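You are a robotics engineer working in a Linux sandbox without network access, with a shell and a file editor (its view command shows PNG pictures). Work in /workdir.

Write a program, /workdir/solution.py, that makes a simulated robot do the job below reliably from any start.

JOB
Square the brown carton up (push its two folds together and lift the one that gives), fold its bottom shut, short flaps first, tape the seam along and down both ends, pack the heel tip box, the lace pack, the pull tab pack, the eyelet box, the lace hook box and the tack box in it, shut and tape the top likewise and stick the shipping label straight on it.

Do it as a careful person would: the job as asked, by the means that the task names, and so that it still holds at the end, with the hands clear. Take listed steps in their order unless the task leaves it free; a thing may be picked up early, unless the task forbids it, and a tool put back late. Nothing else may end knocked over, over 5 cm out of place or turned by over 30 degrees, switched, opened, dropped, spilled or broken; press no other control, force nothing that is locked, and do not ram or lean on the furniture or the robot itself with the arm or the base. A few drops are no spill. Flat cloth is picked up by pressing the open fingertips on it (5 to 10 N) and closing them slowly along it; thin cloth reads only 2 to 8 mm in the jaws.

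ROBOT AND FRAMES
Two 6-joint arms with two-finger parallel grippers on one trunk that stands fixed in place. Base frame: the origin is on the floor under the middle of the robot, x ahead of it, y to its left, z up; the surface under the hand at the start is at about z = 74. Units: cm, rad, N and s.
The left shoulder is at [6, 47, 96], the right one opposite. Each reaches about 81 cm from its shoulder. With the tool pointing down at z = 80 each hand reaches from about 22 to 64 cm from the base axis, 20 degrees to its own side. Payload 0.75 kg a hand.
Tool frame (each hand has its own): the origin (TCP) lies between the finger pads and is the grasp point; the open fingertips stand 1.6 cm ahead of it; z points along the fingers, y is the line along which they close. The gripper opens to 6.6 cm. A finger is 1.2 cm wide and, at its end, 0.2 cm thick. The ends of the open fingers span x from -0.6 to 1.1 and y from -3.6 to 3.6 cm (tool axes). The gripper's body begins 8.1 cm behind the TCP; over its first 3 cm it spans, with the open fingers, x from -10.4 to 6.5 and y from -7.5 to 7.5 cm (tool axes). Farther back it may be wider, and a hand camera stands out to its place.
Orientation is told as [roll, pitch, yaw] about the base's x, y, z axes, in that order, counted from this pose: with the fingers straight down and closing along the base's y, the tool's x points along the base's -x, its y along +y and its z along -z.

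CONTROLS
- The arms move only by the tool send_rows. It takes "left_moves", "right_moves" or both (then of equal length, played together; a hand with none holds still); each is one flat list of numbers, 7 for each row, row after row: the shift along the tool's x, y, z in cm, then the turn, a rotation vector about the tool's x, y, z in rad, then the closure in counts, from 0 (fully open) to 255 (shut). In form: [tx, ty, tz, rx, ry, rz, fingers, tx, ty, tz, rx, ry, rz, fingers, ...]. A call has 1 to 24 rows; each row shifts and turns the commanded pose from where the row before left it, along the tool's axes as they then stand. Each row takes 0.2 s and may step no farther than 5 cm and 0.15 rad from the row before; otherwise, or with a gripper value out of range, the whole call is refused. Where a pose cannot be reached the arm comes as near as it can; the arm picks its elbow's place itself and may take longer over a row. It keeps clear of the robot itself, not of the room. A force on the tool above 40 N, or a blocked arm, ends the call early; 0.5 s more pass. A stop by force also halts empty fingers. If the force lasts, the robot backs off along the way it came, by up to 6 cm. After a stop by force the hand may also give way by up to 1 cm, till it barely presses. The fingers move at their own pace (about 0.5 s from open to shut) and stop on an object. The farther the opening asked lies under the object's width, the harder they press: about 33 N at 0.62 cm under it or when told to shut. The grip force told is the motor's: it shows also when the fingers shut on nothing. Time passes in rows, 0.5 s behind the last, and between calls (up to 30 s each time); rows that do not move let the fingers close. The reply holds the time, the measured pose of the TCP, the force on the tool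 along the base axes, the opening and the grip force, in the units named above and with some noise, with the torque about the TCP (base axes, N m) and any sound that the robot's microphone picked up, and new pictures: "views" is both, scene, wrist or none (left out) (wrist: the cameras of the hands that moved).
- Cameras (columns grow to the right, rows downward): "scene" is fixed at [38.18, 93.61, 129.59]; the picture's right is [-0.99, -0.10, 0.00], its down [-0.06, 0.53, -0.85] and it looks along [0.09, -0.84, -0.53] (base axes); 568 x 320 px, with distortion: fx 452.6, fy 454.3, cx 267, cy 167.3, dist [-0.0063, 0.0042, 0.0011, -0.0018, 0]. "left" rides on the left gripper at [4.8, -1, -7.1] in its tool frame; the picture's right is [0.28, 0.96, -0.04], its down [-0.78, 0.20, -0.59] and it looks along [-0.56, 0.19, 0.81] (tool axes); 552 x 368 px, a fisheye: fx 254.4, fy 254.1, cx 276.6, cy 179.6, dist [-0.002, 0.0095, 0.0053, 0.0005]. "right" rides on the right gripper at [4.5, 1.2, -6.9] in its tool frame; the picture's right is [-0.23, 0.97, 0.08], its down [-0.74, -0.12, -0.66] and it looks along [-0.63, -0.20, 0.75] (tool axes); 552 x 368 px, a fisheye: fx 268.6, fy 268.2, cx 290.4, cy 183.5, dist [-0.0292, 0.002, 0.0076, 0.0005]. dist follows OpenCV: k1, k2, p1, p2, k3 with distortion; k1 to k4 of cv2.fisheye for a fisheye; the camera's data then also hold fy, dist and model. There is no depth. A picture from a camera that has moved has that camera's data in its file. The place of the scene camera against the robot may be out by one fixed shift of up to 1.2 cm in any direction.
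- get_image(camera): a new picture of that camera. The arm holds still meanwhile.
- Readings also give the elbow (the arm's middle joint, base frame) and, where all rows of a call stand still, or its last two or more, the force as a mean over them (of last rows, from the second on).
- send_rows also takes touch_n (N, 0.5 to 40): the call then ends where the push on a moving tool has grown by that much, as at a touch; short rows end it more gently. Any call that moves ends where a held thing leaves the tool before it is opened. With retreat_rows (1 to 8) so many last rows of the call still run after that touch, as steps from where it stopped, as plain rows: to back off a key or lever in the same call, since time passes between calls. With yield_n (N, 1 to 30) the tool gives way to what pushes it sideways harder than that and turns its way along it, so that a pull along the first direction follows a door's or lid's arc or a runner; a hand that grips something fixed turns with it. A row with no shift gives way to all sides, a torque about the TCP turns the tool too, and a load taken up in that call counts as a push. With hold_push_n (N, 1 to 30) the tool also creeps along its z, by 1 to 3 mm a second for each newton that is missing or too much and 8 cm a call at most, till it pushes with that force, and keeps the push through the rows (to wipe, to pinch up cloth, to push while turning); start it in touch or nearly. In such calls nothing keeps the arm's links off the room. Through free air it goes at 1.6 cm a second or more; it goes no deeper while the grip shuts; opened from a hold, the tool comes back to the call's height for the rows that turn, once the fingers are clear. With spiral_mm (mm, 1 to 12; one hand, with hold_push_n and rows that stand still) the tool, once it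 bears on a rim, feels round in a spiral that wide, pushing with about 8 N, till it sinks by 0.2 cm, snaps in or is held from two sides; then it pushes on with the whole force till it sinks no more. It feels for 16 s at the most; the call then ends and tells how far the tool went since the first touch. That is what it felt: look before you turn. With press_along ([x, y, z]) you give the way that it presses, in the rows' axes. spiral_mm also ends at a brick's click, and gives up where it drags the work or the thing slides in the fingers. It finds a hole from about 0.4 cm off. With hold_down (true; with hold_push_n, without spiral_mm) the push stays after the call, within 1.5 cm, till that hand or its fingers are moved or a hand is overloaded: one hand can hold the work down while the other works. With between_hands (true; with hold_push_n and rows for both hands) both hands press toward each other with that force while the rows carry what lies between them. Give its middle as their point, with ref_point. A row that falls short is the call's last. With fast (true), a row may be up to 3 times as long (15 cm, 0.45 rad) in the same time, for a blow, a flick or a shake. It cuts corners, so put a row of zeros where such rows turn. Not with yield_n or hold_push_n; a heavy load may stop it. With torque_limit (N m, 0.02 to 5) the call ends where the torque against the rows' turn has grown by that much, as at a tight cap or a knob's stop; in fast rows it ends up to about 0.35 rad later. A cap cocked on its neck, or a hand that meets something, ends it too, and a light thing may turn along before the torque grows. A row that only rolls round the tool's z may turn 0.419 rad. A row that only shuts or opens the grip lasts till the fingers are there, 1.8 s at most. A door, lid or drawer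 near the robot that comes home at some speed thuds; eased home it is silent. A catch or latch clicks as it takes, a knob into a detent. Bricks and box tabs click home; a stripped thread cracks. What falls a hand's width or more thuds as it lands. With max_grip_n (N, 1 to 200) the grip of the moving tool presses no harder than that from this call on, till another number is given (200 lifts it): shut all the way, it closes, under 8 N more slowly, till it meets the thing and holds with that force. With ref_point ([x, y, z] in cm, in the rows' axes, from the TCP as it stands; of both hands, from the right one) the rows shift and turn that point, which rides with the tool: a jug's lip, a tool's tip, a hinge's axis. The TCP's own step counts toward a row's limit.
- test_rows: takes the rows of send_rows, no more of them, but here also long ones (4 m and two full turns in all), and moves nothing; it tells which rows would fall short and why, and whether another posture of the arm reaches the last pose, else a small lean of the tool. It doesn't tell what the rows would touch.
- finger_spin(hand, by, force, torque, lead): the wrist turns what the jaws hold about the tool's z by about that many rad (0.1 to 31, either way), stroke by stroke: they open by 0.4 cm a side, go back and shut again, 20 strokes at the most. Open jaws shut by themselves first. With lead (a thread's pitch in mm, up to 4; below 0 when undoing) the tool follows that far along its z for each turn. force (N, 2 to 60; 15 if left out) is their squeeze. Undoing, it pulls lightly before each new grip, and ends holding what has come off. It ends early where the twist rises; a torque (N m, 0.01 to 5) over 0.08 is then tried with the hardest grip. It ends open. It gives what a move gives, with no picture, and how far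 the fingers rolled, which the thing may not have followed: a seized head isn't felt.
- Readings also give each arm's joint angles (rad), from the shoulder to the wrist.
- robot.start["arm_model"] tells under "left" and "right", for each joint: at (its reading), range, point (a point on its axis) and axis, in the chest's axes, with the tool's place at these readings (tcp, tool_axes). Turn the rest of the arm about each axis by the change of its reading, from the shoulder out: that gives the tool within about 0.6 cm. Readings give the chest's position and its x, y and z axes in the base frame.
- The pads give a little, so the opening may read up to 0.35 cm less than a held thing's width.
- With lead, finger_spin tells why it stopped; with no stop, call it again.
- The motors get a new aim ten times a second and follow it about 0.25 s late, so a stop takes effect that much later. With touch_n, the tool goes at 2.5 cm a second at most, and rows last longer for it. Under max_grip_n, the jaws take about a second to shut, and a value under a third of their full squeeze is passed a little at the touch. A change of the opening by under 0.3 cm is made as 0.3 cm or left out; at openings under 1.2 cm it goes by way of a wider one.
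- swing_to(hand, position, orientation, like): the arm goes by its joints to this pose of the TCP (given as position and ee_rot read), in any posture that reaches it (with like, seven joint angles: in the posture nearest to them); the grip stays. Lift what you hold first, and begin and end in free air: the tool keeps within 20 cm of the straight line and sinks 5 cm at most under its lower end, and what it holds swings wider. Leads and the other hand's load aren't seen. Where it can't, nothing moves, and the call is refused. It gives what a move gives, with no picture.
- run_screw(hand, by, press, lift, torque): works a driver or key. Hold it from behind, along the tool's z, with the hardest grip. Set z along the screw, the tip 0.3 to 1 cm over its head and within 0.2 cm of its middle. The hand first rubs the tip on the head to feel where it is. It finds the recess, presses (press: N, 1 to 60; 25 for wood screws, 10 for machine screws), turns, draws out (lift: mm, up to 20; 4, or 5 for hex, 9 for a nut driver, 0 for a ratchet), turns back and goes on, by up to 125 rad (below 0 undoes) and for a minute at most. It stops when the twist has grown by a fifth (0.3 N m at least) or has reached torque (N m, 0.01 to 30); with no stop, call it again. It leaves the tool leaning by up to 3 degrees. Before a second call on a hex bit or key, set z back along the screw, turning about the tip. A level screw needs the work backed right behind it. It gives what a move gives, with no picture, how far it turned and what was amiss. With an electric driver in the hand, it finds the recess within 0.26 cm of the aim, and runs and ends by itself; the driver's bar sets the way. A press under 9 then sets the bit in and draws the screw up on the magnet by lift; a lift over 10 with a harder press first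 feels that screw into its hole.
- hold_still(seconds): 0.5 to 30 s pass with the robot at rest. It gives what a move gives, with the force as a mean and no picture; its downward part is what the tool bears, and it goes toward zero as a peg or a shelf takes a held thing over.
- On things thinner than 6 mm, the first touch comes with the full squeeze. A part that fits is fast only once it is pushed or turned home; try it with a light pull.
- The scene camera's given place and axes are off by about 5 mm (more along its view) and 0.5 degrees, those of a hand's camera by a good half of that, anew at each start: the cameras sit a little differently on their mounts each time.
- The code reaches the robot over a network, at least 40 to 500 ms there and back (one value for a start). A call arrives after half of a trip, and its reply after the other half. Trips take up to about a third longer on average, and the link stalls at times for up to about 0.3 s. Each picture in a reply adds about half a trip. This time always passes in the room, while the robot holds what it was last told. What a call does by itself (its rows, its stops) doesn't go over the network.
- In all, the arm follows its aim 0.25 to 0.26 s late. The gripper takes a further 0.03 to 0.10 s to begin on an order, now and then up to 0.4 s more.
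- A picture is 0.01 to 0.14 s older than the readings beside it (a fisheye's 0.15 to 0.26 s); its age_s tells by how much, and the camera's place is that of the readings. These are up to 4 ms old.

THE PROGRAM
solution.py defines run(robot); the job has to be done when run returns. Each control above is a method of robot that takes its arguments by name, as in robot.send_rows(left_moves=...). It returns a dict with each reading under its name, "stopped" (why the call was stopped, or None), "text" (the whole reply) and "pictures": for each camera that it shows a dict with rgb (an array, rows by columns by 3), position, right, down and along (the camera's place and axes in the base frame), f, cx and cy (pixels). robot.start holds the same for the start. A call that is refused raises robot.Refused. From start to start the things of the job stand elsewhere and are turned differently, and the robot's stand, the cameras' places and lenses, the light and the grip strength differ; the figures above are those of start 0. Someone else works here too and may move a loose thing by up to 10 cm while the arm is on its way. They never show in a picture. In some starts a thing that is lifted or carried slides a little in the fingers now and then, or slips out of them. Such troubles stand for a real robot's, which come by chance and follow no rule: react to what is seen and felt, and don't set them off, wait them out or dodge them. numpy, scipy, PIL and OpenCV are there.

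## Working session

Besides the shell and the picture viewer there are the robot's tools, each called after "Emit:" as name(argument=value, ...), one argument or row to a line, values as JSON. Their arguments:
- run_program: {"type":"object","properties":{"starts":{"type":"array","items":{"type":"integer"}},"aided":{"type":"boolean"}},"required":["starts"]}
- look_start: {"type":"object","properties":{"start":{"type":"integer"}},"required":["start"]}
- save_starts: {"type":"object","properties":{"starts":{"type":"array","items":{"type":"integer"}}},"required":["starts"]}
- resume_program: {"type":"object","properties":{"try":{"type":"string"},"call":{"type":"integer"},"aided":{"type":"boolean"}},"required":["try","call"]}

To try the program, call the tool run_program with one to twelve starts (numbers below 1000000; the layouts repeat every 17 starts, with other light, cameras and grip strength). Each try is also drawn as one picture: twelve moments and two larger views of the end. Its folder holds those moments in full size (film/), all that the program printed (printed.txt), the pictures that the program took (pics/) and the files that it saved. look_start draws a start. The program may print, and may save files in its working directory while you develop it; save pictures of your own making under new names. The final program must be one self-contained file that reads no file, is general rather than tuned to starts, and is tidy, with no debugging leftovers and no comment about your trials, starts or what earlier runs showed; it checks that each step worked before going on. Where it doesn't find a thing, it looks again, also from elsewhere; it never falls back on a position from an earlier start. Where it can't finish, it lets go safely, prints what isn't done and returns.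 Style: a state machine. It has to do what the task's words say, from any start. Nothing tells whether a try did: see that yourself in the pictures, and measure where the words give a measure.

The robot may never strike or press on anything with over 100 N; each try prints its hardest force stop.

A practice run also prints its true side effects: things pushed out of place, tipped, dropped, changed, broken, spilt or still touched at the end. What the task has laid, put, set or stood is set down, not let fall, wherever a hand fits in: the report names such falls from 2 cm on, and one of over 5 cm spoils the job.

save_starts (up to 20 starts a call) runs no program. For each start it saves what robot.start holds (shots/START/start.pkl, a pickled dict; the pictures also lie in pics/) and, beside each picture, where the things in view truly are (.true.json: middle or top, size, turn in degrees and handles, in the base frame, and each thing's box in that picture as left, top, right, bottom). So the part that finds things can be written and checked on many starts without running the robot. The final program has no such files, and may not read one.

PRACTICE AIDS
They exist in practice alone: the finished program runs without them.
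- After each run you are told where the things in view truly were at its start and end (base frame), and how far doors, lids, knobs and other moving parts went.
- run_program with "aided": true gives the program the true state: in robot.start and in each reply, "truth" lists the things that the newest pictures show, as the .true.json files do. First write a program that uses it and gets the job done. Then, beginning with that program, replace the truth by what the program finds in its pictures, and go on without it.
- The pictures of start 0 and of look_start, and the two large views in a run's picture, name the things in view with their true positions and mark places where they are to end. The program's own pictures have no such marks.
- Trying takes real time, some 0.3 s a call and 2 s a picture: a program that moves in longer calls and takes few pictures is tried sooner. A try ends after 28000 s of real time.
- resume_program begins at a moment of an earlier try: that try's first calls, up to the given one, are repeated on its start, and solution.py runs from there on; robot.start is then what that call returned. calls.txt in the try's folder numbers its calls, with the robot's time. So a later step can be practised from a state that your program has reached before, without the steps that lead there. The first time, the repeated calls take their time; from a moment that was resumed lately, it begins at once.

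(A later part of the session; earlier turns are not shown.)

```bash
cd /workdir && ls && wc src/*.py && cat src/h_job.py
```

```text
calls.py
crop.sh
cv.sh
dry.py
dryall.sh
exp
final.py
go.sh
last.sh
log.sh
mk.sh
old
pics
runs
shots
solution.py
src
start0
tmp
v.sh
wet.py
   237   1334   8917 src/a_base.py
   224   1534  10764 src/b_model.py
   184   1093   8892 src/c_motion.py
   122    809   6232 src/d_plan.py
   400   2936  22910 src/e_see.py
   232   1577  12884 src/f_work.py
   338   2439  20304 src/g_fold.py
   646   4208  36169 src/h_job.py
  2383  15930 127072 total


def on_tape_line(lid, s, lean, press):
    """Pose of the gun with its roller so far along the tape's line from the lid's middle, leaning back and pressed in."""
    beyond = abs(s) - (LONG / 2 + CARD)
    bend, off = np.clip(beyond / 2, 0, 1) * SQUARE, ROLLER - press
    roller = vec(np.sign(s) * (min(abs(s), LONG / 2 + CARD) + off * math.sin(bend)), 0, off * math.cos(bend) - max(beyond - 2, 0))
    return lid * Pose(roller, axes(vec(0, 1, 0), x=vec(-math.sin(rad(lean)), 0, -math.cos(rad(lean)))))


def gun_grasp(dip=41, along=-17.3, deep=-1.9):
    """The hand on the gun's handle; the gun hangs in the fingers till the handle's end bears on the hand."""
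    return tips((along, HANDLE[1], deep), aim(0, dip, 180))


class Taper(Folder):
    """Working with the tape gun."""
    # Stages as (place along the tape's line, lean, press).
    FAR_HALF = ((-20, 7, -2), (-20, 0, 2), (-17.5, 2, 2), (-15, 5, 2), (-14.4, 9, 0.8), (-13.2, 13, -0.1), (-11, 13, -0.3),
                (-11, 13, 2), (-8, 11, 2), (0, 5, 2))
    NEAR_HALF = ((0, 5, 2), (6, 5, 2), (11, 10, 2), (11.5, 15, -0.3), (13.4, 35, -0.5), (15.2, 52, -0.5), (15.2, 56, 2),
                 (17.3, 56, 2), (19.5, 56, 2), (19.5, 30, 1), (19.5, 30, -2.5), (14, 30, -4))

    def __init__(self, robot):
        super().__init__(robot)
        self.gun = self.gun_home = self.grasp = None
        self.gun_has_fallen = False

    def note_gun(self, pose):
        self.gun, self.things["gun"] = pose, gun_parts(pose)

    def hold_gun(self, grasp):
        self.grasp, gun = grasp, grasp.inv()
        self.right.carry(np.c_[gun(GUN_BALLS[:, :3]), GUN_BALLS[:, 3]], (0.5, gun(-11, 4.5, -0.3)), gun.R[:, 2])

    def plan_at_gun(self, gun, stages=((1.5, 7), (0, 0), (0, 14))):
        """A way at the gun's handle, by stages (back, above); the hand may be a little skew where its wrist would be at a stop."""
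        holds = list(itertools.product(range(50, 81, 6), (0, -6, 6, -12, 12), (0, -6, 6)))
        grasps = [gun * tips(gun_grasp()(0, 0, TIP), rx(rad(roll)) @ aim(skew, dip, 180)) for dip, skew, roll in holds]
        ways = [[grasp.moved(UP * above - gun.R[:, 0] * back) for back, above in stages] for grasp in grasps]
        bias = [dip / 20 - 2.5 + abs(skew) / 8 + abs(roll) / 5 for dip, skew, roll in holds]
        return self.plan(self.right, ways, bias, touch=["gun", "table"], width=5, margin=1.5)

    def room_round(self, gun):
        return (self.carton.boxes().distance(gun(GUN_BALLS[:, :3])) - GUN_BALLS[:, 3]).min()

    def see_gun(self):
        """Find the gun, and look once more if it is not where the camera was aimed."""
        finder = find_fallen_gun if self.gun_has_fallen else find_gun
        for _ in range(3):
            aimed, near = self.gun(-17, 5, 0), vec(*self.gun(ROLL_AXLE)[:2], self.table)
            views = [self.look((self.right, aimed, 30, (0, lean, -1)))[0] for lean in (0.6, -0.6) if self.gun_has_fallen]
            self.note_gun(self.search("tape gun", self.right, aimed, 27, lambda views: finder(views, near, 17), views)[0])
            if norm(self.gun(-17, 5, 0) - aimed) < 4:
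                return

    def plan_righting(self):
        """Draw the gun toward its place: by its handle, rolling it toward its plate, or else with open fingers pressed on its roll.

        The plan's choice is the closure and the gun's last pose.
        """
        arm, now, plans = self.right, gun_site(self.gun), []
        now[4] = wrap(now[4] + SQUARE / 2) - SQUARE / 2
        change = gun_site(self.gun_home) - now
        change[2], change[4] = wrap(change[2]), np.clip(0.6 * change[4], -rad(85), rad(85))
        handle, roll = (Pose(self.gun(point), rz(now[2])) for point in ((-21, HANDLE[1], 0), ROLL_AXLE))
        holds = [(handle * tips(-1.4 * UP, aim(0, dip, spin)), SHUT) for dip in range(50, 131, 16) for spin in (0, 180)]
        holds += [(roll * tips(1.2 * UP, aim(heading, 78)), OPEN) for heading in range(0, 360, 30) if abs(self.gun.R[2, 2]) > 0.9]
        strays = np.random.default_rng(0).normal(size=(60, 3)) * np.outer(np.linspace(0, 1, 60), (9, 9, 1.8))
        strays = [np.r_[stray, 0, 0] for stray in strays if cv2.pointPolygonTest(self.outline, tuple(now[:2] + change[:2] + stray[:2]), True) > 4]
        left_over = np.linalg.norm(np.divide(strays, (10, 10, 1, 1, 1)), axis=1)
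        shares = np.array([(min(1.5 * s, 1), min(1.5 * s, 1), s * s, s, s * s) for s in np.linspace(0, 1, 15)])
        for hand, grip in holds:
            grasp = self.gun.inv() * hand
            arm.carry(np.c_[grasp.inv()(GUN_BALLS[:, :3]), GUN_BALLS[:, 3] - 0.6])
            free = 1 if grip == SHUT else (1, 1, 0, 0, 0)
            guns = [[gun_on(self.table, now + share * free * (change + stray)) for share in shares] for stray in strays]
            ways = [[hand.moved(6 * UP), *(gun * grasp for gun in way), (way[-1] * grasp).ahead(-6)] for way in guns]
            plans.append(self.plan(arm, ways, left_over + 4 * (grip == OPEN), touch=["gun", "table"], width=6.6, margin=1.5))
            plans[-1].choice = grip, guns[plans[-1].choice][-1]
        arm.carry()
        return min(plans)

    def ready_gun(self):
        """Find the gun, and set it right step by step if it has fallen and cannot be taken as it lies."""
        arm = self.right
        for _ in range(6):
            self.see_gun()
            if self.gun.R[2, 2] > 0.9 and self.plan_at_gun(self.gun).cost < 12:
                return
            plan = self.plan_righting()
            grip, gun = plan.choice
            self.begin(plan, OPEN)
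            self.follow(plan, 1, 2, pace=1.0)
            self.set_grip([arm], grip)
            self.check(arm.width > 1.2, "the hand has missed the tape gun")
            self.note_gun(gun)
            self.follow(plan, 2, -1, pace=1.0)
            self.set_grip([arm], OPEN)
            self.follow(plan, -1)
        raise Setback("the tape gun cannot be set right")

    def take_gun(self):
        """Lift the gun with a light grip, so that it swings down till its handle bears on the hand, then hold it fast."""
        arm, plan = self.right, self.plan_at_gun(self.gun)
        self.begin(plan, gap(5))
        self.confirm("tape gun", arm, self.gun, GUN_RED, RED, 0.42)
        if not self.gun_has_fallen and norm(self.gun(ROLL_AXLE) - self.gun_home(ROLL_AXLE)) > 4:
            self.gun_home = self.gun
        self.follow(plan, 1, 2, pace=1.2)
        self.check(self.settle(arm), "the hand does not get to the tape gun")
        self.set_grip([arm], SHUT, max_grip_n=16)
        self.check(1.2 < arm.width < 3, "the hand has missed the tape gun")
        del self.things["gun"]
        self.hold_gun(gun_grasp())
        self.follow(plan, 2, pace=0.8)
        self.set_grip([arm], SHUT, max_grip_n=200)

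    def see_grasp(self):
        """Show the gun to the left hand's camera, to learn how it hangs in the fingers."""
        arm = self.right
        shown = [[Pose((x, y, self.table + z), rz(rad(yaw))) * Pose(-ROLL_AXLE) * self.grasp]
                 for x in (40, 46) for y in (8, 0) for z in (24, 32) for yaw in (40, 60, 80)]
        self.begin(self.plan(arm, shown, margin=4), pace=2.5)
        hub = (arm.pose * self.grasp.inv())(-15, 5, 0)
        views = [self.look((self.left, hub, 24, sight))[0] for sight in ((0.6, -0.5, -0.7), (-0.1, -0.6, -0.8))]
        held = lambda x: gun_grasp(*x[:3]) * Pose((0, x[3], 0), rz(x[4]) @ rx(x[5]))
        shape = lambda x: Boxes(placed(arm.pose * held(x).inv(), GUN_RED))
        fit = max((Fit(views, shape, (dip, -17.3, -1.9, 0, 0, 0), (8, 0.3, 0.3, 0.1, 0.02, 0.02), RED, 0.4, 0.8).run(20, 12, 6, 3, 3)
                   for dip in (41, 55)), key=lambda fit: fit.share)
        print("   grasp", fit.x, fit.share)
        self.check(fit.share > 0.4, "the tape gun is not in the hand as it should be")
        self.hold_gun(held(fit.x))

    def put_gun_back(self):
        """Lay the gun where it was, or a little farther from the carton."""
        arm, grasp = self.right, self.grasp
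        away = unit((self.gun_home(ROLL_AXLE) - self.carton.middle()) * (1, 1, 0))
        place = self.gun_home.moved(away * np.clip(3.5 + 2 * self.setbacks - self.room_round(self.gun_home), 0, 2 + self.setbacks / 3))
        arm.carry()
        plan = self.plan_at_gun(place, ((0, 14), (0, 7), (0, 0), (1.5, 8)))
        self.hold_gun(grasp)
        self.begin(plan, pace=2.5)
        self.follow(plan, 1, 3, pace=0.6)
        self.note_gun(place)
        self.grasp = None
        arm.carry()
        self.set_grip([arm], gap(5))
        self.follow(plan, 3)

    def plan_tape(self):
        """The gun's way, and a hold for the left hand, for the far half of the seam; its choice is the same for the near half."""
        lid, grasp, halves = self.carton.lid(), self.grasp, []
        room = dict(touch=["carton"], without=self.carton.upper_parts() + ["gun"], margin=1.5)
        self.hold_gun(grasp or gun_grasp())
        way = [on_tape_line(lid, *stage) * self.grasp for stage in self.FAR_HALF + self.NEAR_HALF]
        whole, middle = self.plan(self.right, [way], width=2, **room), len(self.FAR_HALF)
        astride = [tips((7, 0, 0), aim(heading, dip, spin), 0.25) for dip in (60, 50, 40) for spin in (0, 180) for heading in (180, 165)]
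        aside = [tips((x, -6.3, 0), aim(heading, dip, spin), 0.25)
                 for x in (5, 1) for heading in (90, 115, 140) for dip in (35, 50) for spin in (0, 90, 180, 270)]
        for first, last, holds, width, high in ((0, middle, astride, 6.6, 9), (middle, len(way), aside, 0, 4)):
            steps = [first, first, *range(first, last)]
            gun = Plan(whole.cost / 2, {self.right: [way[i] for i in steps]}, {self.right: whole.angles[self.right][steps]})
            ways = [[(lid * hold).moved(UP * above) for above in (high, 4) + (-0.4,) * (last - first)] for hold in holds]
            halves.append(self.best_together([(hold, gun) for hold in self.rated(self.left, ways, width=width, **room)], 3))
        far, near = halves
        if not grasp:
            far.cost += max(4.5 - self.room_round(self.gun), 0) ** 2 / 3
            self.grasp = None
            self.right.carry()
        return Plan(far.cost + near.cost, far.ways, far.angles, near)

    def tape_hangs_on(self):
        """Whether tape has been heard to come off the roll since it was last heard to be cut."""
        return re.findall(r"\b(?:rip|snap)\b", self.heard)[-1:] == ["rip"]

    def roll(self, *stages):
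        """Pressed down, the arm also gives sideways, which is allowed for."""
        lines = [self.carton.lid() * Pose((0, 0.25 * max(press, 0) * (abs(s) < LONG / 2), 0)) for s, _, press in stages]
        self.go({self.right: [on_tape_line(line, *stage) * self.grasp for line, stage in zip(lines, stages)]}, pace=0.5)

    def roll_firmly(self, stages, give, press=2.0):
        """Roll with a press that is told by how far the arm gives; on a wall the gun is leant against its giving. Gives the last press."""
        arm = self.right
        for s, lean, _ in stages:
            wall = np.sign(s) * (abs(s) > LONG / 2)
            outward = self.carton.lid().R @ (wall, 0, 1 - abs(wall))
            for _ in range(4):
                self.roll((s, lean + wall * 2 * (press - 2), press))
                given = outward @ ((arm.pose * self.grasp.inv()).p - (arm.goal * self.grasp.inv()).p)
                if given > give or press > 4.2:
                    break
                press = min(press + 1.2 * (give + 0.3 - given), 4.3)
            print("   wall %.1f press %.1f given %.1f" % (s, press, given), (self.carton.lid().inv() * arm.pose * self.grasp.inv()).p.round(1))
        return press

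    def start_tape(self):
        """Roll up the far end; once more and firmer, if the tape is not heard to take."""
        for more in range(3):
            stages = [(s, lean - 4 * more, press) for s, lean, press in self.FAR_HALF[1:4]]
            press = self.roll_firmly(stages[:2], 1.8 + 0.3 * more)
            if self.tape_hangs_on():
                return self.roll_firmly(stages[2:], 1.6, press)
            self.roll((*stages[1][:2], -2), self.FAR_HALF[0])
        raise Setback("the tape does not take")

    def run_tape(self):
        """Tape up the far end, along the seam and down the near end, while the left hand holds the flaps and the carton."""
        left, far = self.left, self.plan_tape()
        near = far.choice
        self.begin(far, OPEN, SHUT, pace=2.5)
        self.confirm_carton()
        self.follow(far, 1, 3, pace=1.0)
        self.press({left: -UP}, 27, 3.4)
        self.carton.upper_folds()[:] = SQUARE
        self.start_tape()
        self.roll(*self.FAR_HALF[4:7])
        press = self.roll_firmly(self.FAR_HALF[7:], 1.6)
        self.go({left: far.ways[left][1:2]})
        self.travel({left: near.angles[left][0]}, SHUT)
        self.go({left: near.ways[left][2:3]}, pace=1.0)
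        self.press({left: -UP}, 27, 3.4)
        self.roll_firmly(self.NEAR_HALF[1:3], 1.6, press)
        self.roll(*self.NEAR_HALF[3:6])
        self.settle(self.right, within=0.4)
        self.cut_tape(self.roll_firmly(self.NEAR_HALF[6:9], 1.5))
        self.go({left: near.ways[left][1:2]})

    def cut_tape(self, press):
        """Tip the blade into the tape and draw back; again and farther, if no snap is heard."""
        end, lean, _ = self.NEAR_HALF[8]
        for tipped in (30, 25, 20):
            self.roll((end, lean, press), (end, tipped, press - 1))
            if not self.tape_hangs_on():
                break
        self.roll(*self.NEAR_HALF[-2:])

    def tape_seen(self, views):
        """The share of the seam, and of the strip down each end, that the pictures show under tape."""
        lid, shares = self.carton.lid(), []
        views = views + self.look(*((arm, lid(end * LONG / 2, 0, -3), 24, lid.R @ (-end, 0, -1)) for arm, end in ((self.left, 1), (self.right, -1))))
        for view in views:
            view.hide(self.carton.boxes())
        for first, last in ((-11, 11), (-18, -15), (15, 18)):
            strip = np.array([[on_tape_line(lid, s, 0, ROLLER - 0.1)(0, 0, y) for s in np.linspace(first, last, 12)] for y in (-0.8, 0.8)])
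            shares.append(float((plan_view(views, strip, TAPE) + 0.1 >= plan_view(views, strip, CARDBOARD)).mean()))
        return shares


def on_label(place, x, z, skew, dip, spin):
    """The hand at a label; however skew it holds, the label bends straight across."""
    return place * tips((x, 0, z), ry(rad(dip)) @ aim(skew, 0, spin), 0.25)


class Packer(Taper):
< truncated lines 287-388 >
... = name, take, self.things.pop(name)
        self.lifted.add(name)
        self.follow(take, 0, 1)
        self.begin(put, pace=3.0)
        self.confirm_carton()
        self.follow(put, 1, 3, pace=1.2)
        self.settle(arm, within=0.25)
        self.follow(put, 3, pace=0.8)
        self.carried = None
        self.things[name] = [(arm.pose * held, half)]
        arm.carry()
        self.set_grip([arm], gap(arm.width + 0.9), max_grip_n=200)
        self.go({arm: [put.ways[arm][3].ahead(-2.5)] + put.ways[arm][1::-1]})

    def see_inside(self, name):
        """Look into the carton for an item, and note where it lies."""
        for lean in (0.12, 0.35, -0.1):
            views = self.look((self.left, self.floor()(self.slot(name) / 2, 0, 0), 33, self.floor().R @ (lean * np.sign(self.slot(name)), 0, -1)))
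            self.see_carton(views=views + self.pictures("scene"))
            views[0].hide(self.carton.boxes())
            sure, foot, _ = find_tumbled(views, name, self.halves[name], self.floor().p, 9)
            print("   inside", name, sure, self.floor().inv() * foot, self.slot(name))
            if sure > 0.43 and oblong((LONG / 2, SHORT / 2))(self.floor().inv()(foot.p)[:2]) < 0:
                self.packed[name] = self.floor().inv()(foot.p)[0]
                self.things.pop(name, None)
                return True
        return False

    def note_label(self, pose):
        self.label, self.things["feeder"] = pose, [(pose * Pose((2.6, 0, -0.05 - FEEDER[2])), FEEDER)]

    def take_label(self):
        """Pinch the label's free end and peel it off the feeder. Gives the skew and spin of the hand on it."""
        arm = self.right
        self.note_label(self.search("shipping label", arm, self.label.p, 24, lambda views: find_label(views, self.label.p, 17))[0])
        stages = ((-10, 1.2), (-4.4, 0), (-4.4, 1), (-4.6, 3), (-5.5, 6), (-8, 9), (-12, 12))
        holds = list(itertools.product((0, -10, 10), range(15, 46, 5), (90, 270)))
        ways = [[on_label(self.label, x, z, *hold) for x, z in stages] for hold in holds]
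        laying = {spin: min(self.plan_label(0, spin).cost, 2 * self.limit) for spin in (90, 270)}
        plan = self.plan(arm, ways, [abs(skew) / 5 + abs(dip - 20) / 10 + laying[spin] / 2 for skew, dip, spin in holds], touch=["feeder"], width=3, margin=1.2)
        self.begin(plan, gap(3))
        self.confirm("shipping label", arm, self.label, [(Pose(), LABEL)], GREY)
        self.settle(arm)
        self.follow(plan, 1, 2, pace=1.0)
        self.settle(arm)
        self.set_grip([arm], SHUT)
        self.follow(plan, 2, pace=0.6)
        left_behind = locate(self.pictures(arm.side, "scene"), [(Pose(), LABEL)], PAPER, [(0, self.label)], (1, 1, 0.2, 0.1, 0.001))[0]
        print("   left behind", left_behind)
        self.check(left_behind < 0.55, "the hand has missed the shipping label")
        up = vec(0, np.sign(arm.pose.R[2, 1]), 0)
        arm.carry(np.array([(x, -up[1] * z / 4, z + TIP, 2.2) for x in (-2, 2) for z in (3, 8)]), up=up)
        return holds[plan.choice][::2]

    def label_places(self):
        """Where the leaflet shows the label: along the seam, in the middle of a long flap."""
        return [self.carton.lid() * Pose((0, y, 0), rz(yaw)) for y in (3.9, -3.9) for yaw in (math.pi, 0)]

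    def plan_label(self, skew=0, spin=270):
        """The right hand lays the label down from its far end on, while the left one holds the carton."""
        lid, plans = self.carton.lid(), []
        stages = ((-2.5, 10), (-2.2, 6.5), (-3.2, 4.5), (-4, 2.5), (-4.3, 1.3), (-5.4, 1.3), (-6.5, 1.3), (-9, 2), (-10, 8))
        for number, place in enumerate(self.label_places()):
            lays = [[on_label(place, x, z, skew, dip, spin) for x, z in stages] for dip in (28, 35)]
            holds = [[tips(2.15 * lid.p - 1.15 * place.p + UP * above, lid.R @ aim(heading, dip, roll), 0.25) for above in (4,) + (0,) * 8]
                     for heading in (90, 115, 140) for dip in (35, 50, 65) for roll in (90, 270)]
            plans.append(self.plan_each({self.left: holds, self.right: lays}, touch=["carton"], width=1.4))
            plans[-1].choice = number
        return min(plans)

    def lay_label(self, hold):
        arm, plan = self.right, self.plan_label(*hold)
        self.begin(plan, SHUT, pace=2.5)
        self.confirm_carton()
        self.follow(plan, 1, 2, pace=1.0)
        self.press({self.left: -UP}, 20, 1.4)
        self.settle(arm)
        self.go({arm: plan.ways[arm][2:5]}, pace=0.5)
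        arm.carry()
        self.label_laid = self.label_places()[plan.choice]
        self.set_grip([arm], gap(1.4))
        self.go({arm: plan.ways[arm][5:8]}, pace=0.4)
        self.go({arm: plan.ways[arm][8:], self.left: [None, plan.ways[self.left][0]]})

    def see_label(self):
        """Find the label on the carton."""
        self.see_carton()
        lid = self.carton.lid().p
        self.label_laid = self.search("label on the carton", self.right, lid, 26, lambda views: find_label(views, lid, 8))[0]
        print("   label", self.carton.lid().inv() * self.label_laid)
        return self.label_laid

    def press_label(self):
        ways = [[self.label_laid * tips((x, 0, z), aim(heading, dip, spin), 0.25) for x in (3.8, 0, -3.8) for z in (3, 0, 3)]
                for heading in range(0, 360, 45) for dip in (70, 85) for spin in (0, 180)]
        plan = min(self.plan(arm, ways, touch=["carton"], width=3) for arm in self.arms.values())
        self.begin(plan, gap(3))
        for first, last in ((1, 2), (2, 5), (5, 8)):
            self.follow(plan, first, last, pace=1.0)
            self.press(dict.fromkeys(plan.ways, -UP), 20, 1.3)
        self.follow(plan, 8)


# ---- The state machine ----

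class Job(Packer):
    """The job as a state machine: each state does a step, checks it, and names the state that comes next."""
    TRIES = 5

    def survey(self):
        self.things = {"unknown": [(Pose((60, 0, self.table)), (40, 90, 10)), (Pose((88, 0, self.table + 14)), (30, 50, 20))]}
        self.carton, views = None, []
        for arm in self.arms.values():
            self.anchor(arm)
        for x, y, dip, spin in ((36, 42, 84, 0), (42, 38, 80, 150), (34, 15, 86, 0)):
            self.travel({arm: arm.link.postures(Pose((x, -arm.link.sign * y, 108), aim(0, dip, -arm.link.sign * spin)))[0] for arm in self.arms.values()}, OPEN)
            views += self.pictures(*SIDES, *["scene"] * (not views))
        score, guess = find_flat_carton(views, self.table)
        self.check(score > 0.3, "the flat carton is not to be seen")
        for arm in self.arms.values():
            views += self.look_round(arm, Carton(lying(*guess), FLAT).middle())
        fit = calibrate(views, self.eyes.values(), guess)
        print("   calibrated", score, fit.share, fit.x[:4], np.degrees(self.left.offsets), np.degrees(self.right.offsets))
        for arm in self.arms.values():
            self.anchor(arm)
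        self.check(fit.share > 0.7, "the pictures of the flat carton do not agree")
        self.table, self.carton, self.views = fit.x[3], Carton(lying(*fit.x[:4]), FLAT), views
        return self.take_stock

    def take_stock(self):
        tint, self.outline = find_table_top(self.views, self.carton, self.table)
        sure, leaflet, _ = find_leaflet(self.views, self.table, tint)
        if sure > 0.4:
            self.things["leaflet"] = [(leaflet * part * Pose((3, 0, 0)), np.add(half, (3, 0, 0))) for part, half in LEAFLET]
        board, scale = self.search("spares board", self.left, (50, 36, self.table), 38, lambda views: find_board(views, self.table), self.views)
        self.things["board"] = [(board.moved(-BOARD * UP), BOARD * scale)]
        near = vec(52, -28, self.table)
        self.gun_home = self.search("tape gun", self.right, near, 35, lambda views: find_gun(views, near, 30), self.views)[0]
        self.note_gun(self.gun_home)
        near = vec(66, -28, self.table + 2 * FEEDER[2])
        self.note_label(self.search("shipping label", self.right, near, 30, lambda views: find_label(views, near, 30), self.views)[0])
        views = [self.look((self.left, board.p, 32, sight))[0] for sight in ((0, 0, -1), (0.3, 0.6, -1), (0.3, -0.6, -1))]
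        for name, (size, _) in ITEMS.items():
            alike = [2 * half.max() / ITEMS[other][0][0] for other, half in self.halves.items() if other.split()[-1] == name.split()[-1]]
            finder = lambda views: find_tumbled(views, name, vec(*size) / 2 * np.median(alike or [1]), board.p, 9 + 2 * len(views), 0.05)
            foot, self.halves[name] = self.search(name, self.left, board.p, 32, finder, views)
            self.note_item(name, foot)
        del self.things["unknown"]
        return self.square_up

    def square_up(self):
        if self.carton.is_flat():
            self.bring_to_site(self.FLAT_SITE, self.plan_opening)
        if self.carton.corner < rad(72):
            self.open_up()
        self.check(self.carton.corner > rad(72), "the carton has not stayed open")
        return self.stand

    def stand(self):
        if not self.carton.stands():
            self.make_room()
            self.turn_over()
        self.check(self.carton.stands(), "the carton does not stand")
        return self.shut_short_flaps

    def shut_short_flaps(self):
        if self.carton.upper_folds()[1::2].max() < 0.25:
            self.bring_to_site(self.FOLDING_SITE, self.plan_short, *[self.plan_tuck] * bool(self.taped), corner=None if self.taped else SQUARE)
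            self.check(abs(self.carton.corner - SQUARE) < rad(4), "the carton is not square")
        self.fold_short()
        self.check(self.carton.upper_folds()[1::2].min() > rad(55), "a short flap has not stayed down")
        return self.shut_long_flaps

    def shut_long_flaps(self):
        if self.carton.upper_folds()[1::2].min() < rad(79) and self.carton.upper_folds()[::2].max() < 0.5:
            self.bring_to_site(self.PACKING_SITE, self.plan_tuck)
            self.tuck()
            self.check(self.carton.upper_folds()[::2].max() > 0.5, "the long flap has not gone over the short ones")
        self.bring_to_site(self.TAPING_SITE, self.plan_tape, self.plan_long)
        self.fold_long()
        self.check(self.carton.upper_folds().min() > rad(35), "a flap has not stayed down")
        return self.tape

    def tape(self):
        self.ready_gun()
        if self.plan_tape().cost > 14 - 4 * self.setbacks:
            self.bring_to_site(self.TAPING_SITE, self.plan_tape)
        self.take_gun()
        self.see_grasp()
        self.run_tape()
        self.put_gun_back()
        views = self.see_carton()
        self.check(self.carton.upper_folds()[::2].min() > rad(68), "the tape does not hold the flaps")
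        self.carton.upper_folds()[:] = SQUARE
        shares = self.tape_seen(views)
        print("   tape", shares)
        self.check(min(shares) > 0.7, "the tape does not run along the seam and down both ends")
        self.taped.add(self.carton.upper_end())
        return self.stick_label if TOP in self.taped else self.turn

    def turn(self):
        if self.carton.upper_end() == BOTTOM:
            if self.carton.stands():
                self.bring_to_site(self.PACKING_SITE, self.plan_turning)
            else:
                self.make_room()
            self.turn_over()
        self.check(self.carton.upper_end() == TOP, "the carton does not stand on its bottom")
        return self.pack

    def pack(self):
        """An item that gives trouble waits till the others are out of its way."""
        if not (self.waiting[0] in self.lifted and self.see_inside(self.waiting[0])):
            if self.setbacks >= 3:
                self.waiting.append(self.waiting.pop(0))
            self.bring_to_site(self.PACKING_SITE, self.plan_packing)
            self.pack_item(self.waiting[0])
            self.check(self.see_inside(self.waiting[0]), "the %s is not in the carton" % self.waiting[0])
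        del self.waiting[0]
        return self.pack if self.waiting else self.shut_short_flaps

    def stick_label(self):
        if not self.label_laid:
            self.bring_to_site(self.TAPING_SITE, self.plan_label)
            self.lay_label(self.take_label())
        self.see_label()
        self.press_label()
        self.check(abs(wrap(yaw_of(self.see_label()) - yaw_of(self.carton.pose), SQUARE)) < rad(8), "the label is not straight")
        return self.finish

    def finish(self):
        self.park(self.left, self.right)

    def let_go(self):
        """Put down what the hands hold, and take them off what they touch."""
        if self.carried:
            name, take, self.things[name] = self.carried
            if self.left.width > 2:
                self.travel({self.left: take.angles[self.left][0]}, pace=3.0)
                self.follow(take, 1, pace=1.0)
            else:
                self.note_item(name, Pose((*self.left.pose.p[:2], self.table + BOARD[2])))
            self.carried = None
        if self.grasp and self.right.width > 1.2:
            self.put_gun_back()
        elif self.grasp:
            self.note_gun(gun_on(self.table, gun_site(self.right.pose * self.grasp.inv()) * (1, 1, 1, 0, 0)))
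            self.grasp, self.gun_has_fallen = None, True
        for arm in self.arms.values():
            arm.carry()
            self.move({arm: [(None, gap(arm.width + 1.5)), None, None]}, max_grip_n=200)
            away = arm.goal.ahead(-3).moved(UP * 2)
            if arm.link.slack(arm.link.nearest(away, arm.goal_q)) > 0.03:
                self.move({arm: [away]}, pace=1.0)

    def undone(self):
        steps = [("squaring the carton up", self.carton and self.carton.corner > rad(55)), ("shutting and taping the bottom", BOTTOM in self.taped)]
        steps += [("packing the " + name, name in self.packed) for name in ITEMS]
        steps += [("shutting and taping the top", TOP in self.taped), ("sticking the label on straight", False)]
        return ", ".join(step for step, done in steps if not done)

    def give_up(self):
        for step in (self.let_go, self.finish):
            try:
                step()
            except Exception as trouble:
                self.report(step, trouble)
        print("Not done: " + self.undone())

    def run(self):
        """After a setback the hands let go, the carton is looked at anew, and the same state is tried again."""
        state = self.survey
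        while state:
            if self.setbacks == self.TRIES:
                return self.give_up()
            try:
                if self.setbacks:
                    self.let_go()
                    if self.carton:
                        self.see_carton()
                state, self.setbacks = self.enter(state), 0
            except Exception as trouble:
                self.setbacks += 1
                self.report(state, trouble)

    def enter(self, state):
        return state()

    def report(self, state, trouble):
        print("%s: %s" % (state.__name__, trouble))
```

```bash
cd /workdir && sed -n 285,392p src/h_job.py; cat src/f_work.py
```

```text
        def inside(share, above, lean, spin, roll=20):
            R = rx(rad(roll * row)) @ aim(0, 90 - lean, spin)
            return floor * tips((share * x, 11 * R[1, 2], max(2 * half[2] - 1.9, 0.7) + 0.34 * half[1] + above), R, 0.25)

        puts = list(itertools.product(range(-44, 45, 4), (0, 180)))
        ways = [[inside(0.4, 20, max(lean, 12), spin, 8), inside(0.8, 8, max(lean, 0.7 * lean), spin), inside(0.92, 2.5, lean, spin), inside(1, 0, lean, spin)]
                for lean, spin in puts]
        plans = self.rated(self.left, ways, margin=1.2, touch=["carton", "table"], width=2 * half[1] + 0.9)
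        return [(plan, -lean if spin else lean) for plan, (lean, spin) in zip(plans, puts)]

    def plan_packing(self):
        return max(min(self.plans_in(name))[0] for name in self.waiting)

    def plans_on(self, name, item, half):
        """Ways to take an item across its y, each with its tilt in the fingers; a far one may have to be taken askew."""
        plans = []
        for skew in (0, -12, 12, -24, 24, -33, 33):
            width = 2 * half[1] / math.cos(rad(skew)) + abs(skew) / 35 + 1.4
            height = lambda roll: max(2 * half[2] - 1.9, 0.7, 0.3 + width / 2 * abs(math.sin(rad(roll))))
            rolls = [roll for roll in range(-32, 33, 8) if height(roll) + half[1] * abs(math.tan(rad(roll))) < 2 * half[2] - 0.55]
            picks = list(itertools.product(range(-54, 55, 9), (skew, 180 + skew), rolls))
            grasps = [item * tips((0, 0, height(roll) - half[2]), aim(heading, 90 - tilt) @ rx(rad(roll)), 0.25) for tilt, heading, roll in picks]
            bias = [abs(roll) / 5 / half[2] + (tilt / 60) ** 2 + abs(skew) / 6 + 10 * max(width - 6.6, 0) for tilt, _, roll in picks]
            takes = self.rated(self.left, [[grasp.ahead(-2).moved(UP * 4), grasp] for grasp in grasps], bias, 1.0,
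                               touch=["table", "board"], without=[name], width=min(width, 6.6))
            plans += [(take, tilt) for take, (tilt, _, _) in zip(takes, picks)]
        return sorted(plans)[:60]

    def plan_push(self, name):
        """Push one end of a far item that lies across round, so that it points more toward the shoulder."""
        (item, half), = self.things[name]
        outward = -item.inv()(self.left.link.shoulder)[:2]
        x, y = np.sign(outward)
        pivot, spot = vec(-2 * x, 0, 0), (half + (-0.6, 0.3, -0.8)) * (x, -y, -1)
        arc = [item(pivot + rz(rad(angle) * x * y) @ (spot - pivot)) + UP * above for angle, above in ((-12, 6), (-12, 0), (15, 0), (45, 0), (35, 0), (35, 6))]
        heading = math.degrees(math.atan2(*(item.p - self.left.link.shoulder)[1::-1]))
        ways = [[tips(point, aim(heading + skew, dip, spin), 0.25) for point in arc] for skew in (0, -25, 25) for dip in (35, 45, 55, 70, 85) for spin in (0, 180)]
        needless = norm(outward) < 45 or abs(unit(outward)[1]) < 0.5
        return self.plan(self.left, ways, 6 * needless, touch=["table", "board"], without=[name], width=0, margin=1.0)

    def see_item(self, name):
        """Find an item anew, and give the ways to take it; a short one is noted crosswise if it is easier to take by its ends."""
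        (item, half), = self.things[name]
        near = item.ahead(-half[2]).p
        foot, half = self.search(name, self.left, near, 22, lambda views: find_tumbled(views, name, self.halves[name], near, 17))
        self.halves[name], item = half, foot.ahead(half[2])
        boxes = [(item, half)] + [(item * Pose(R=rz(SQUARE)), half[[1, 0, 2]])] * int(half[0] < 2.95)
        takes, self.things[name] = min((self.plans_on(name, *box), [box]) for box in boxes)
        return takes

    def pack_item(self, name):
        """Take an item and set it down in its slot."""
        arm, takes = self.left, self.see_item(name)
        push = self.plan_push(name)
        if takes[0][0].cost > push.cost + 9 - 2 * self.setbacks:
            self.begin(push, SHUT)
            self.follow(push, 1, pace=0.8)
            takes = self.see_item(name)
        (item, half), = self.things[name]
        (take, _), (put, _) = min(itertools.product(takes, self.plans_in(name)),
                                  key=lambda pair: pair[0][0].cost + pair[1][0].cost + ((pair[0][1] - pair[1][1]) / 18) ** 2)
        print("   pack", name, take.choice, _, take.cost, put.cost)
        self.check(put.cost < self.limit, "the hand does not reach into the carton")
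        self.begin(take, gap(take.width))
        off = self.confirm(name, arm, item, [(Pose(), half)], edge_tint(name))
        self.go({arm: [pose.moved(off) for pose in take.ways[arm]]}, pace=1.0)
        self.check(self.settle(arm, within=0.25), "the hand does not get to the " + name)
        self.go({arm: [(None, SHUT)]}, max_grip_n=15)
        self.check(abs(arm.width - 2 * half[1]) < 1.2, "the hand has missed the " + name)
        held = take.ways[arm][1].inv() * item
        arm.carry(np.array([(*held(s * (half[0] - half[1]), 0, 0), half[1] * 1.15) for s in (-1, 1)]), (0.1, held.p))
        self.carried = name, take, self.things.pop(name)
        self.lifted.add(name)
        self.follow(take, 0, 1)
        self.begin(put, pace=3.0)
        self.confirm_carton()
        self.follow(put, 1, 3, pace=1.2)
        self.settle(arm, within=0.25)
        self.follow(put, 3, pace=0.8)
        self.carried = None
        self.things[name] = [(arm.pose * held, half)]
        arm.carry()
        self.set_grip([arm], gap(arm.width + 0.9), max_grip_n=200)
        self.go({arm: [put.ways[arm][3].ahead(-2.5)] + put.ways[arm][1::-1]})

    def see_inside(self, name):
        """Look into the carton for an item, and note where it lies."""
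        for lean in (0.12, 0.35, -0.1):
            views = self.look((self.left, self.floor()(self.slot(name) / 2, 0, 0), 33, self.floor().R @ (lean * np.sign(self.slot(name)), 0, -1)))
            self.see_carton(views=views + self.pictures("scene"))
            views[0].hide(self.carton.boxes())
            sure, foot, _ = find_tumbled(views, name, self.halves[name], self.floor().p, 9)
            print("   inside", name, sure, self.floor().inv() * foot, self.slot(name))
            if sure > 0.43 and oblong((LONG / 2, SHORT / 2))(self.floor().inv()(foot.p)[:2]) < 0:
                self.packed[name] = self.floor().inv()(foot.p)[0]
                self.things.pop(name, None)
                return True
        return False

    def note_label(self, pose):
        self.label, self.things["feeder"] = pose, [(pose * Pose((2.6, 0, -0.05 - FEEDER[2])), FEEDER)]

    def take_label(self):
        """Pinch the label's free end and peel it off the feeder. Gives the skew and spin of the hand on it."""
        arm = self.right
        self.note_label(self.search("shipping label", arm, self.label.p, 24, lambda views: find_label(views, self.label.p, 17))[0])
        stages = ((-10, 1.2), (-4.4, 0), (-4.4, 1), (-4.6, 3), (-5.5, 6), (-8, 9), (-12, 12))


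# ---- Working and looking ----

class Worker(Body):
    """The arms in the room: what stands where, and planned moves among it."""

    def __init__(self, robot):
        super().__init__(robot)
        self.table = 74.0
        self.outline = None
        self.carton = None
        self.things = {}
        self.setbacks = 0

    @property
    def limit(self):
        """The highest cost of a plan that is carried out; after setbacks a tighter one will do."""
        return 14 + 4 * self.setbacks

    @staticmethod
    def check(holds, complaint):
        if not holds:
            raise Setback(complaint)

    def other(self, arm):
        return self.right if arm is self.left else self.left

    def space(self, arm, touch=(), without=(), width=None, other=None, extra=()):
        """The room for one arm, with the other one in a posture; the parts of the carton go by their numbers."""
        groups = dict(self.things, extra=extra, table=[(Pose((60, 0, self.table - 10)), (60, 90, 10))])
        groups.update({k: [part] for k, part in enumerate(self.carton.boxes().parts if self.carton else ())})
        named = lambda name, names: name in names or (isinstance(name, int) and "carton" in names)
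        parts = lambda touched: [part for name, group in groups.items() for part in group
                                 if not named(name, without) and named(name, touch) == touched]
        return Space(arm, parts(False), parts(True), None if other is None else self.other(arm).balls(other), width)

    def rated(self, arm, ways, bias=0.0, margin=2.0, **room):
        cost, q = self.space(arm, **room).rate(ways, np.asarray(bias), margin)
        return [Plan(cost[i], {arm: way}, {arm: q[i]}, i, room.get("width")) for i, way in enumerate(ways)]

    def plan(self, arm, ways, bias=0.0, **room):
        """The best of these ways for one hand."""
        return min(self.rated(arm, ways, bias, **room))

    def plan_both(self, ways, bias=0.0, arms=None, **room):
        """The best of these ways for both hands, each a list of pairs of poses."""
        first, second = (self.rated(arm, [[pair[i] for pair in way] for way in ways], np.divide(bias, 2), **room)
                         for i, arm in enumerate(arms or self.arms.values()))
        return self.best_together(zip(first, second), room["width"])

    def plan_each(self, ways, **room):
        """The best way for each hand out of its own, such that the two keep apart."""
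        return self.best_together(itertools.product(*(sorted(self.rated(arm, own, **room))[:20] for arm, own in ways.items())), room["width"])

    @staticmethod
    def best_together(pairs, width):
        best = Plan(math.inf, {}, {})
        for first, second in sorted(pairs, key=lambda pair: pair[0].cost + pair[1].cost):
            if first.cost + second.cost < best.cost:
                best = min(best, first.join(second, width))
        return best

    def begin(self, plan, *grips, pace=4.0):
        """Bring the hands to where a plan begins, and a hand that has no part in it out of the way."""
        self.check(plan.cost < self.limit, "the hands have no room to work")
        for arm, q in plan.angles.items():
            idle = self.other(arm)
            if idle not in plan.angles and ball_gaps(*arm.balls(q), *idle.balls(idle.goal_q)).min() < 5:
                self.park(idle)
        self.travel({arm: q[0] for arm, q in plan.angles.items()}, *grips, pace=pace)

    def follow(self, plan, first, last=None, **options):
        self.go({arm: way[first:last] for arm, way in plan.ways.items()}, **options)

    def press(self, pushes, force, give):
        """Move each hand on in its direction till it bears with this force, or its arm gives by so much."""
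        for _ in range(6):
            steps = {arm: min((force + arm.force @ way) / 25, give + (arm.pose.p - arm.goal.p) @ way) for arm, way in pushes.items()}
            if max(steps.values()) > 0.12:
                self.go({arm: [arm.goal.moved(step * pushes[arm])] for arm, step in steps.items() if step > 0.12})
        print("   pressed", [(round(-arm.force @ way), round((arm.goal.p - arm.pose.p) @ way, 1)) for arm, way in pushes.items()])

    @staticmethod
    def pressed_on(plan, here, last):
        """The ways of a plan from here on, as far off it as pressing has brought the hands."""
        return {arm: [pose.moved(arm.goal.p - way[here].p) for pose in way[here:last]] for arm, way in plan.ways.items()}

    def go(self, ways, **options):
        if not self.move(ways, **options):
            raise Setback(self.halt)

    def wait(self, seconds):
        self.take(self.robot.hold_still(seconds=seconds))

    def set_grip(self, arms, grip, **options):
        self.go({arm: [(None, grip), None, None] for arm in arms}, **options)

    def travel(self, goals, *grips, pace=4.0):
        """Bring arms to their postures through free air, and set their fingers on the way."""
        grips = dict(zip(goals, itertools.cycle(grips or [arm.grip for arm in goals])))

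        def route(arm, other):
            space = self.space(arm, width=max(arm.width, 6.6 * (1 - grips[arm] / 255)), other=other)
            return [arm.goal_q] + space.route(arm.goal_q, goals[arm])

        def swept(arm, path):
            middles, radii = arm.balls(np.vstack([np.linspace(a, b, 8) for a, b in zip(path, path[1:])]), 6.6)
            return middles[:, ::2].reshape(-1, 3), np.tile(radii[::2], len(middles))

        def arrives(paths, again=2):
            for arm in paths:
                arm.trim = np.zeros(6)
            ways = {arm: [(stage, grips[arm]) for q in path[1:] for stage in (q, None)] for arm, path in paths.items()}
            self.check(self.move(ways, pace=pace) or self.halt == self.OUT_OF_REACH, self.halt)
            for arm in paths:
                if np.abs(arm.q - goals[arm]).max() > 0.15 or norm(arm.pose.p - arm.link.frames(goals[arm])[2].p) > 1:
                    print("   astray", arm.side, arm.q - goals[arm])
                    self.anchor(arm)
                    self.check(again, "the %s arm does not get through" % arm.side)
                    arrives({arm: route(arm, self.other(arm).goal_q)}, again - 1)

        room = lambda arm: ball_gaps(*arm.balls(goals[arm]), *self.other(arm).balls(self.other(arm).goal_q))
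        order = sorted(goals, key=room, reverse=True)
        if len(goals) == 2:
            paths = {arm: route(arm, None) for arm in goals}
            if ball_gaps(*swept(self.left, paths[self.left]), *swept(self.right, paths[self.right])) > 5:
                return arrives(paths)
            if room(order[0]) < 2:
                self.park(order[1])
        for arm in order:
            arrives({arm: route(arm, self.other(arm).goal_q)})

    def park(self, *arms):
        self.travel({arm: arm.link.postures(Pose(arm.link.shoulder * (1, 0.9, 1) + (30, 0, 8), aim(0, 90)))[0] for arm in arms})


class Watcher(Worker):
    """Looking: where to look from, and what the pictures tell of the room."""

    def __init__(self, robot):
        super().__init__(robot)
        self.eyes = {"left": Eye(self.left), "right": Eye(self.right), "scene": Eye()}
        self.taped = set()
        self.doubts = []

    def pictures(self, *names):
        return [View(self.robot.get_image(camera=name)["pictures"][name], self.eyes[name], self.arms.values()) for name in names]

    def glances(self, arm, target, away, dips=(25, 40, 55, 70, 85), other=None):
        """Postures in which the hand's camera has a free view of a place: their costs, angles and lines of sight."""
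        s = arm.link.sign
        gaze, eye = axes(vec(-0.27, -0.13 * s, 0.95), x=vec(1, 0, 0)).T, vec(4.65, 1.1 * s, -7)
        lines = [aim(heading, dip) for dip in dips for heading in np.arange(0, 360, 22 / math.cos(rad(min(dip, 76))))]
        frames = [(line @ rz(roll), away * far) for line in lines for roll in np.arange(10) * math.pi / 5 for far in (0.85, 1, 1.25)]
        sight, far = np.array([R[:, 2] for R, _ in frames]), np.array([d for _, d in frames])
        space = self.space(arm, width=6.6, other=self.other(arm).goal_q if other is None else other)
        cost, q = space.rate([[Pose(target - R[:, 2] * d - R @ gaze @ eye, R @ gaze)] for R, d in frames], 2 * np.abs(far / away - 1), 4.0)
        between = target - sight[:, None] * (far[:, None] * np.linspace(0.2, 1, 6))[..., None]
        cost += 3 * (ball_gaps(between, np.full(6, 3.0), *space.other) < 0)
        return cost, q[:, 0], sight

    def look(self, *wishes):
        """Pictures by the hands' cameras; a wish is (arm, place, about how far from it, about what line of sight)."""
        goals = {}
        for arm, target, away, sight in wishes:
            other = goals.get(self.other(arm), self.other(arm).goal_q * (len(wishes) == 1))
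            cost, q, lines = self.glances(arm, np.asarray(target, float), away, other=other)
            cost += 8 * (1 - lines @ unit(sight)) + 0.15 * np.abs(q - arm.goal_q).sum(1)
            self.check(cost.min() < 25, "the %s hand finds no place to look from" % arm.side)
            goals[arm] = q[cost.argmin()]
        self.travel(goals, OPEN)
        return self.pictures(*(arm.side for arm in goals))

    def look_round(self, arm, target, count=8):
        """Pictures of a place from postures that are as unlike as can be."""
        self.park(self.other(arm))
        cost, q, _ = self.glances(arm, target, 33, (40, 55, 70, 85))
        q, chosen, views = q[cost < max(2.0, np.sort(cost)[20])], [arm.goal_q], []
        for _ in range(count):
            chosen.append(q[np.min([np.linalg.norm((q - c) * (2, 2, 2, 1, 1.3, 0.6), axis=1) for c in chosen], 0).argmax()])
        del chosen[0]
        while chosen:
            self.travel({arm: chosen.pop(int(np.argmin([np.abs(c - arm.goal_q).sum() for c in chosen])))})
            views += self.pictures(arm.side)
        return views

    def search(self, name, arm, place, away, finder, views=()):
        """Find a thing in the pictures at hand, or else in new ones of a place and from round about it. Gives its pose and size."""
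        views = list(views)
        for spot in [None] * bool(views) + [vec(x, y, 0) for x, y in ((0, 0), (-1, -1), (1, 1), (-1, 1), (1, -1))]:
            if spot is not None:
                views += self.look((arm, place + 7 * spot, away * (1 + norm(spot) / 6), 0.3 * spot - UP))
            for view in views:
                view.hide(self.carton.boxes())
            sure, pose, scale = finder(views)
            print("   search", name, sure, pose.p)
            if sure > 0.45:
                return pose, scale
        raise Setback("the %s is not to be found" % name)

    def confirm(self, name, arm, pose, parts, tint, needed=0.25):
        """Make sure that a thing has not been moved while the hand was on its way to it. Gives how far off it is seen."""
        sure, seen, _ = locate(self.pictures(arm.side), parts, tint, [(0, pose)], (0.5, 0.5, 0.08, 0.1, 0.02))
        off = (seen(parts[0][0].p) - pose(parts[0][0].p)) * (1, 1, 0)
        print("   confirm", name, sure, seen.p - pose.p, yaw_of(seen) - yaw_of(pose))
        self.check(sure > needed - 0.07 * self.setbacks and norm(off) < 0.9 + 0.2 * self.setbacks, "the %s is no longer where it was" % name)
        return off * (sure > 0.65)

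    def see_carton(self, views=()):
        """Find the carton anew, about as it is believed to be or else as it may have been left. Gives the pictures."""
        views, expected = list(views), dict.fromkeys([self.carton] + self.doubts)
        for swing in (0, 35):
            if swing or not views:
                views += self.look(*((arm, self.carton.middle(), 36 + swing / 5, aim(arm.link.sign * (45 + swing), 50 + swing / 2)[:, 2])
                                     for arm in self.arms.values() if not len(arm.load))) + self.pictures("scene")
            shifts = carton_shifts(views, self.carton) if swing else [(0, 0, 0)]
            fit, carton, _ = max(((*fit_carton(views, carton, self.taped, shift), carton is not self.carton) for shift in shifts for carton in expected),
                                 key=lambda found: found[0].share - 0.12 * found[2])
            print("   carton share %.2f" % fit.share)
            if fit.share > (0.56 if swing else 0.62):
                self.carton, self.doubts = carton, [carton]
                return views
        raise Setback("the carton is not to be made out")

    def confirm_carton(self):
        """Make sure that the carton has not been moved while the hands were on their way."""
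        for names in (["scene"], SIDES):
            fit = Fit(self.pictures(*names), lambda x: self.carton.at(*x).boxes(), self.carton.site(), (0.2, 0.2, 0.02), CARDBOARD, slip=0.7)
            if fit.run(5, 3).share > 0.45:
                return
        raise Setback("the carton is no longer where it was")
```

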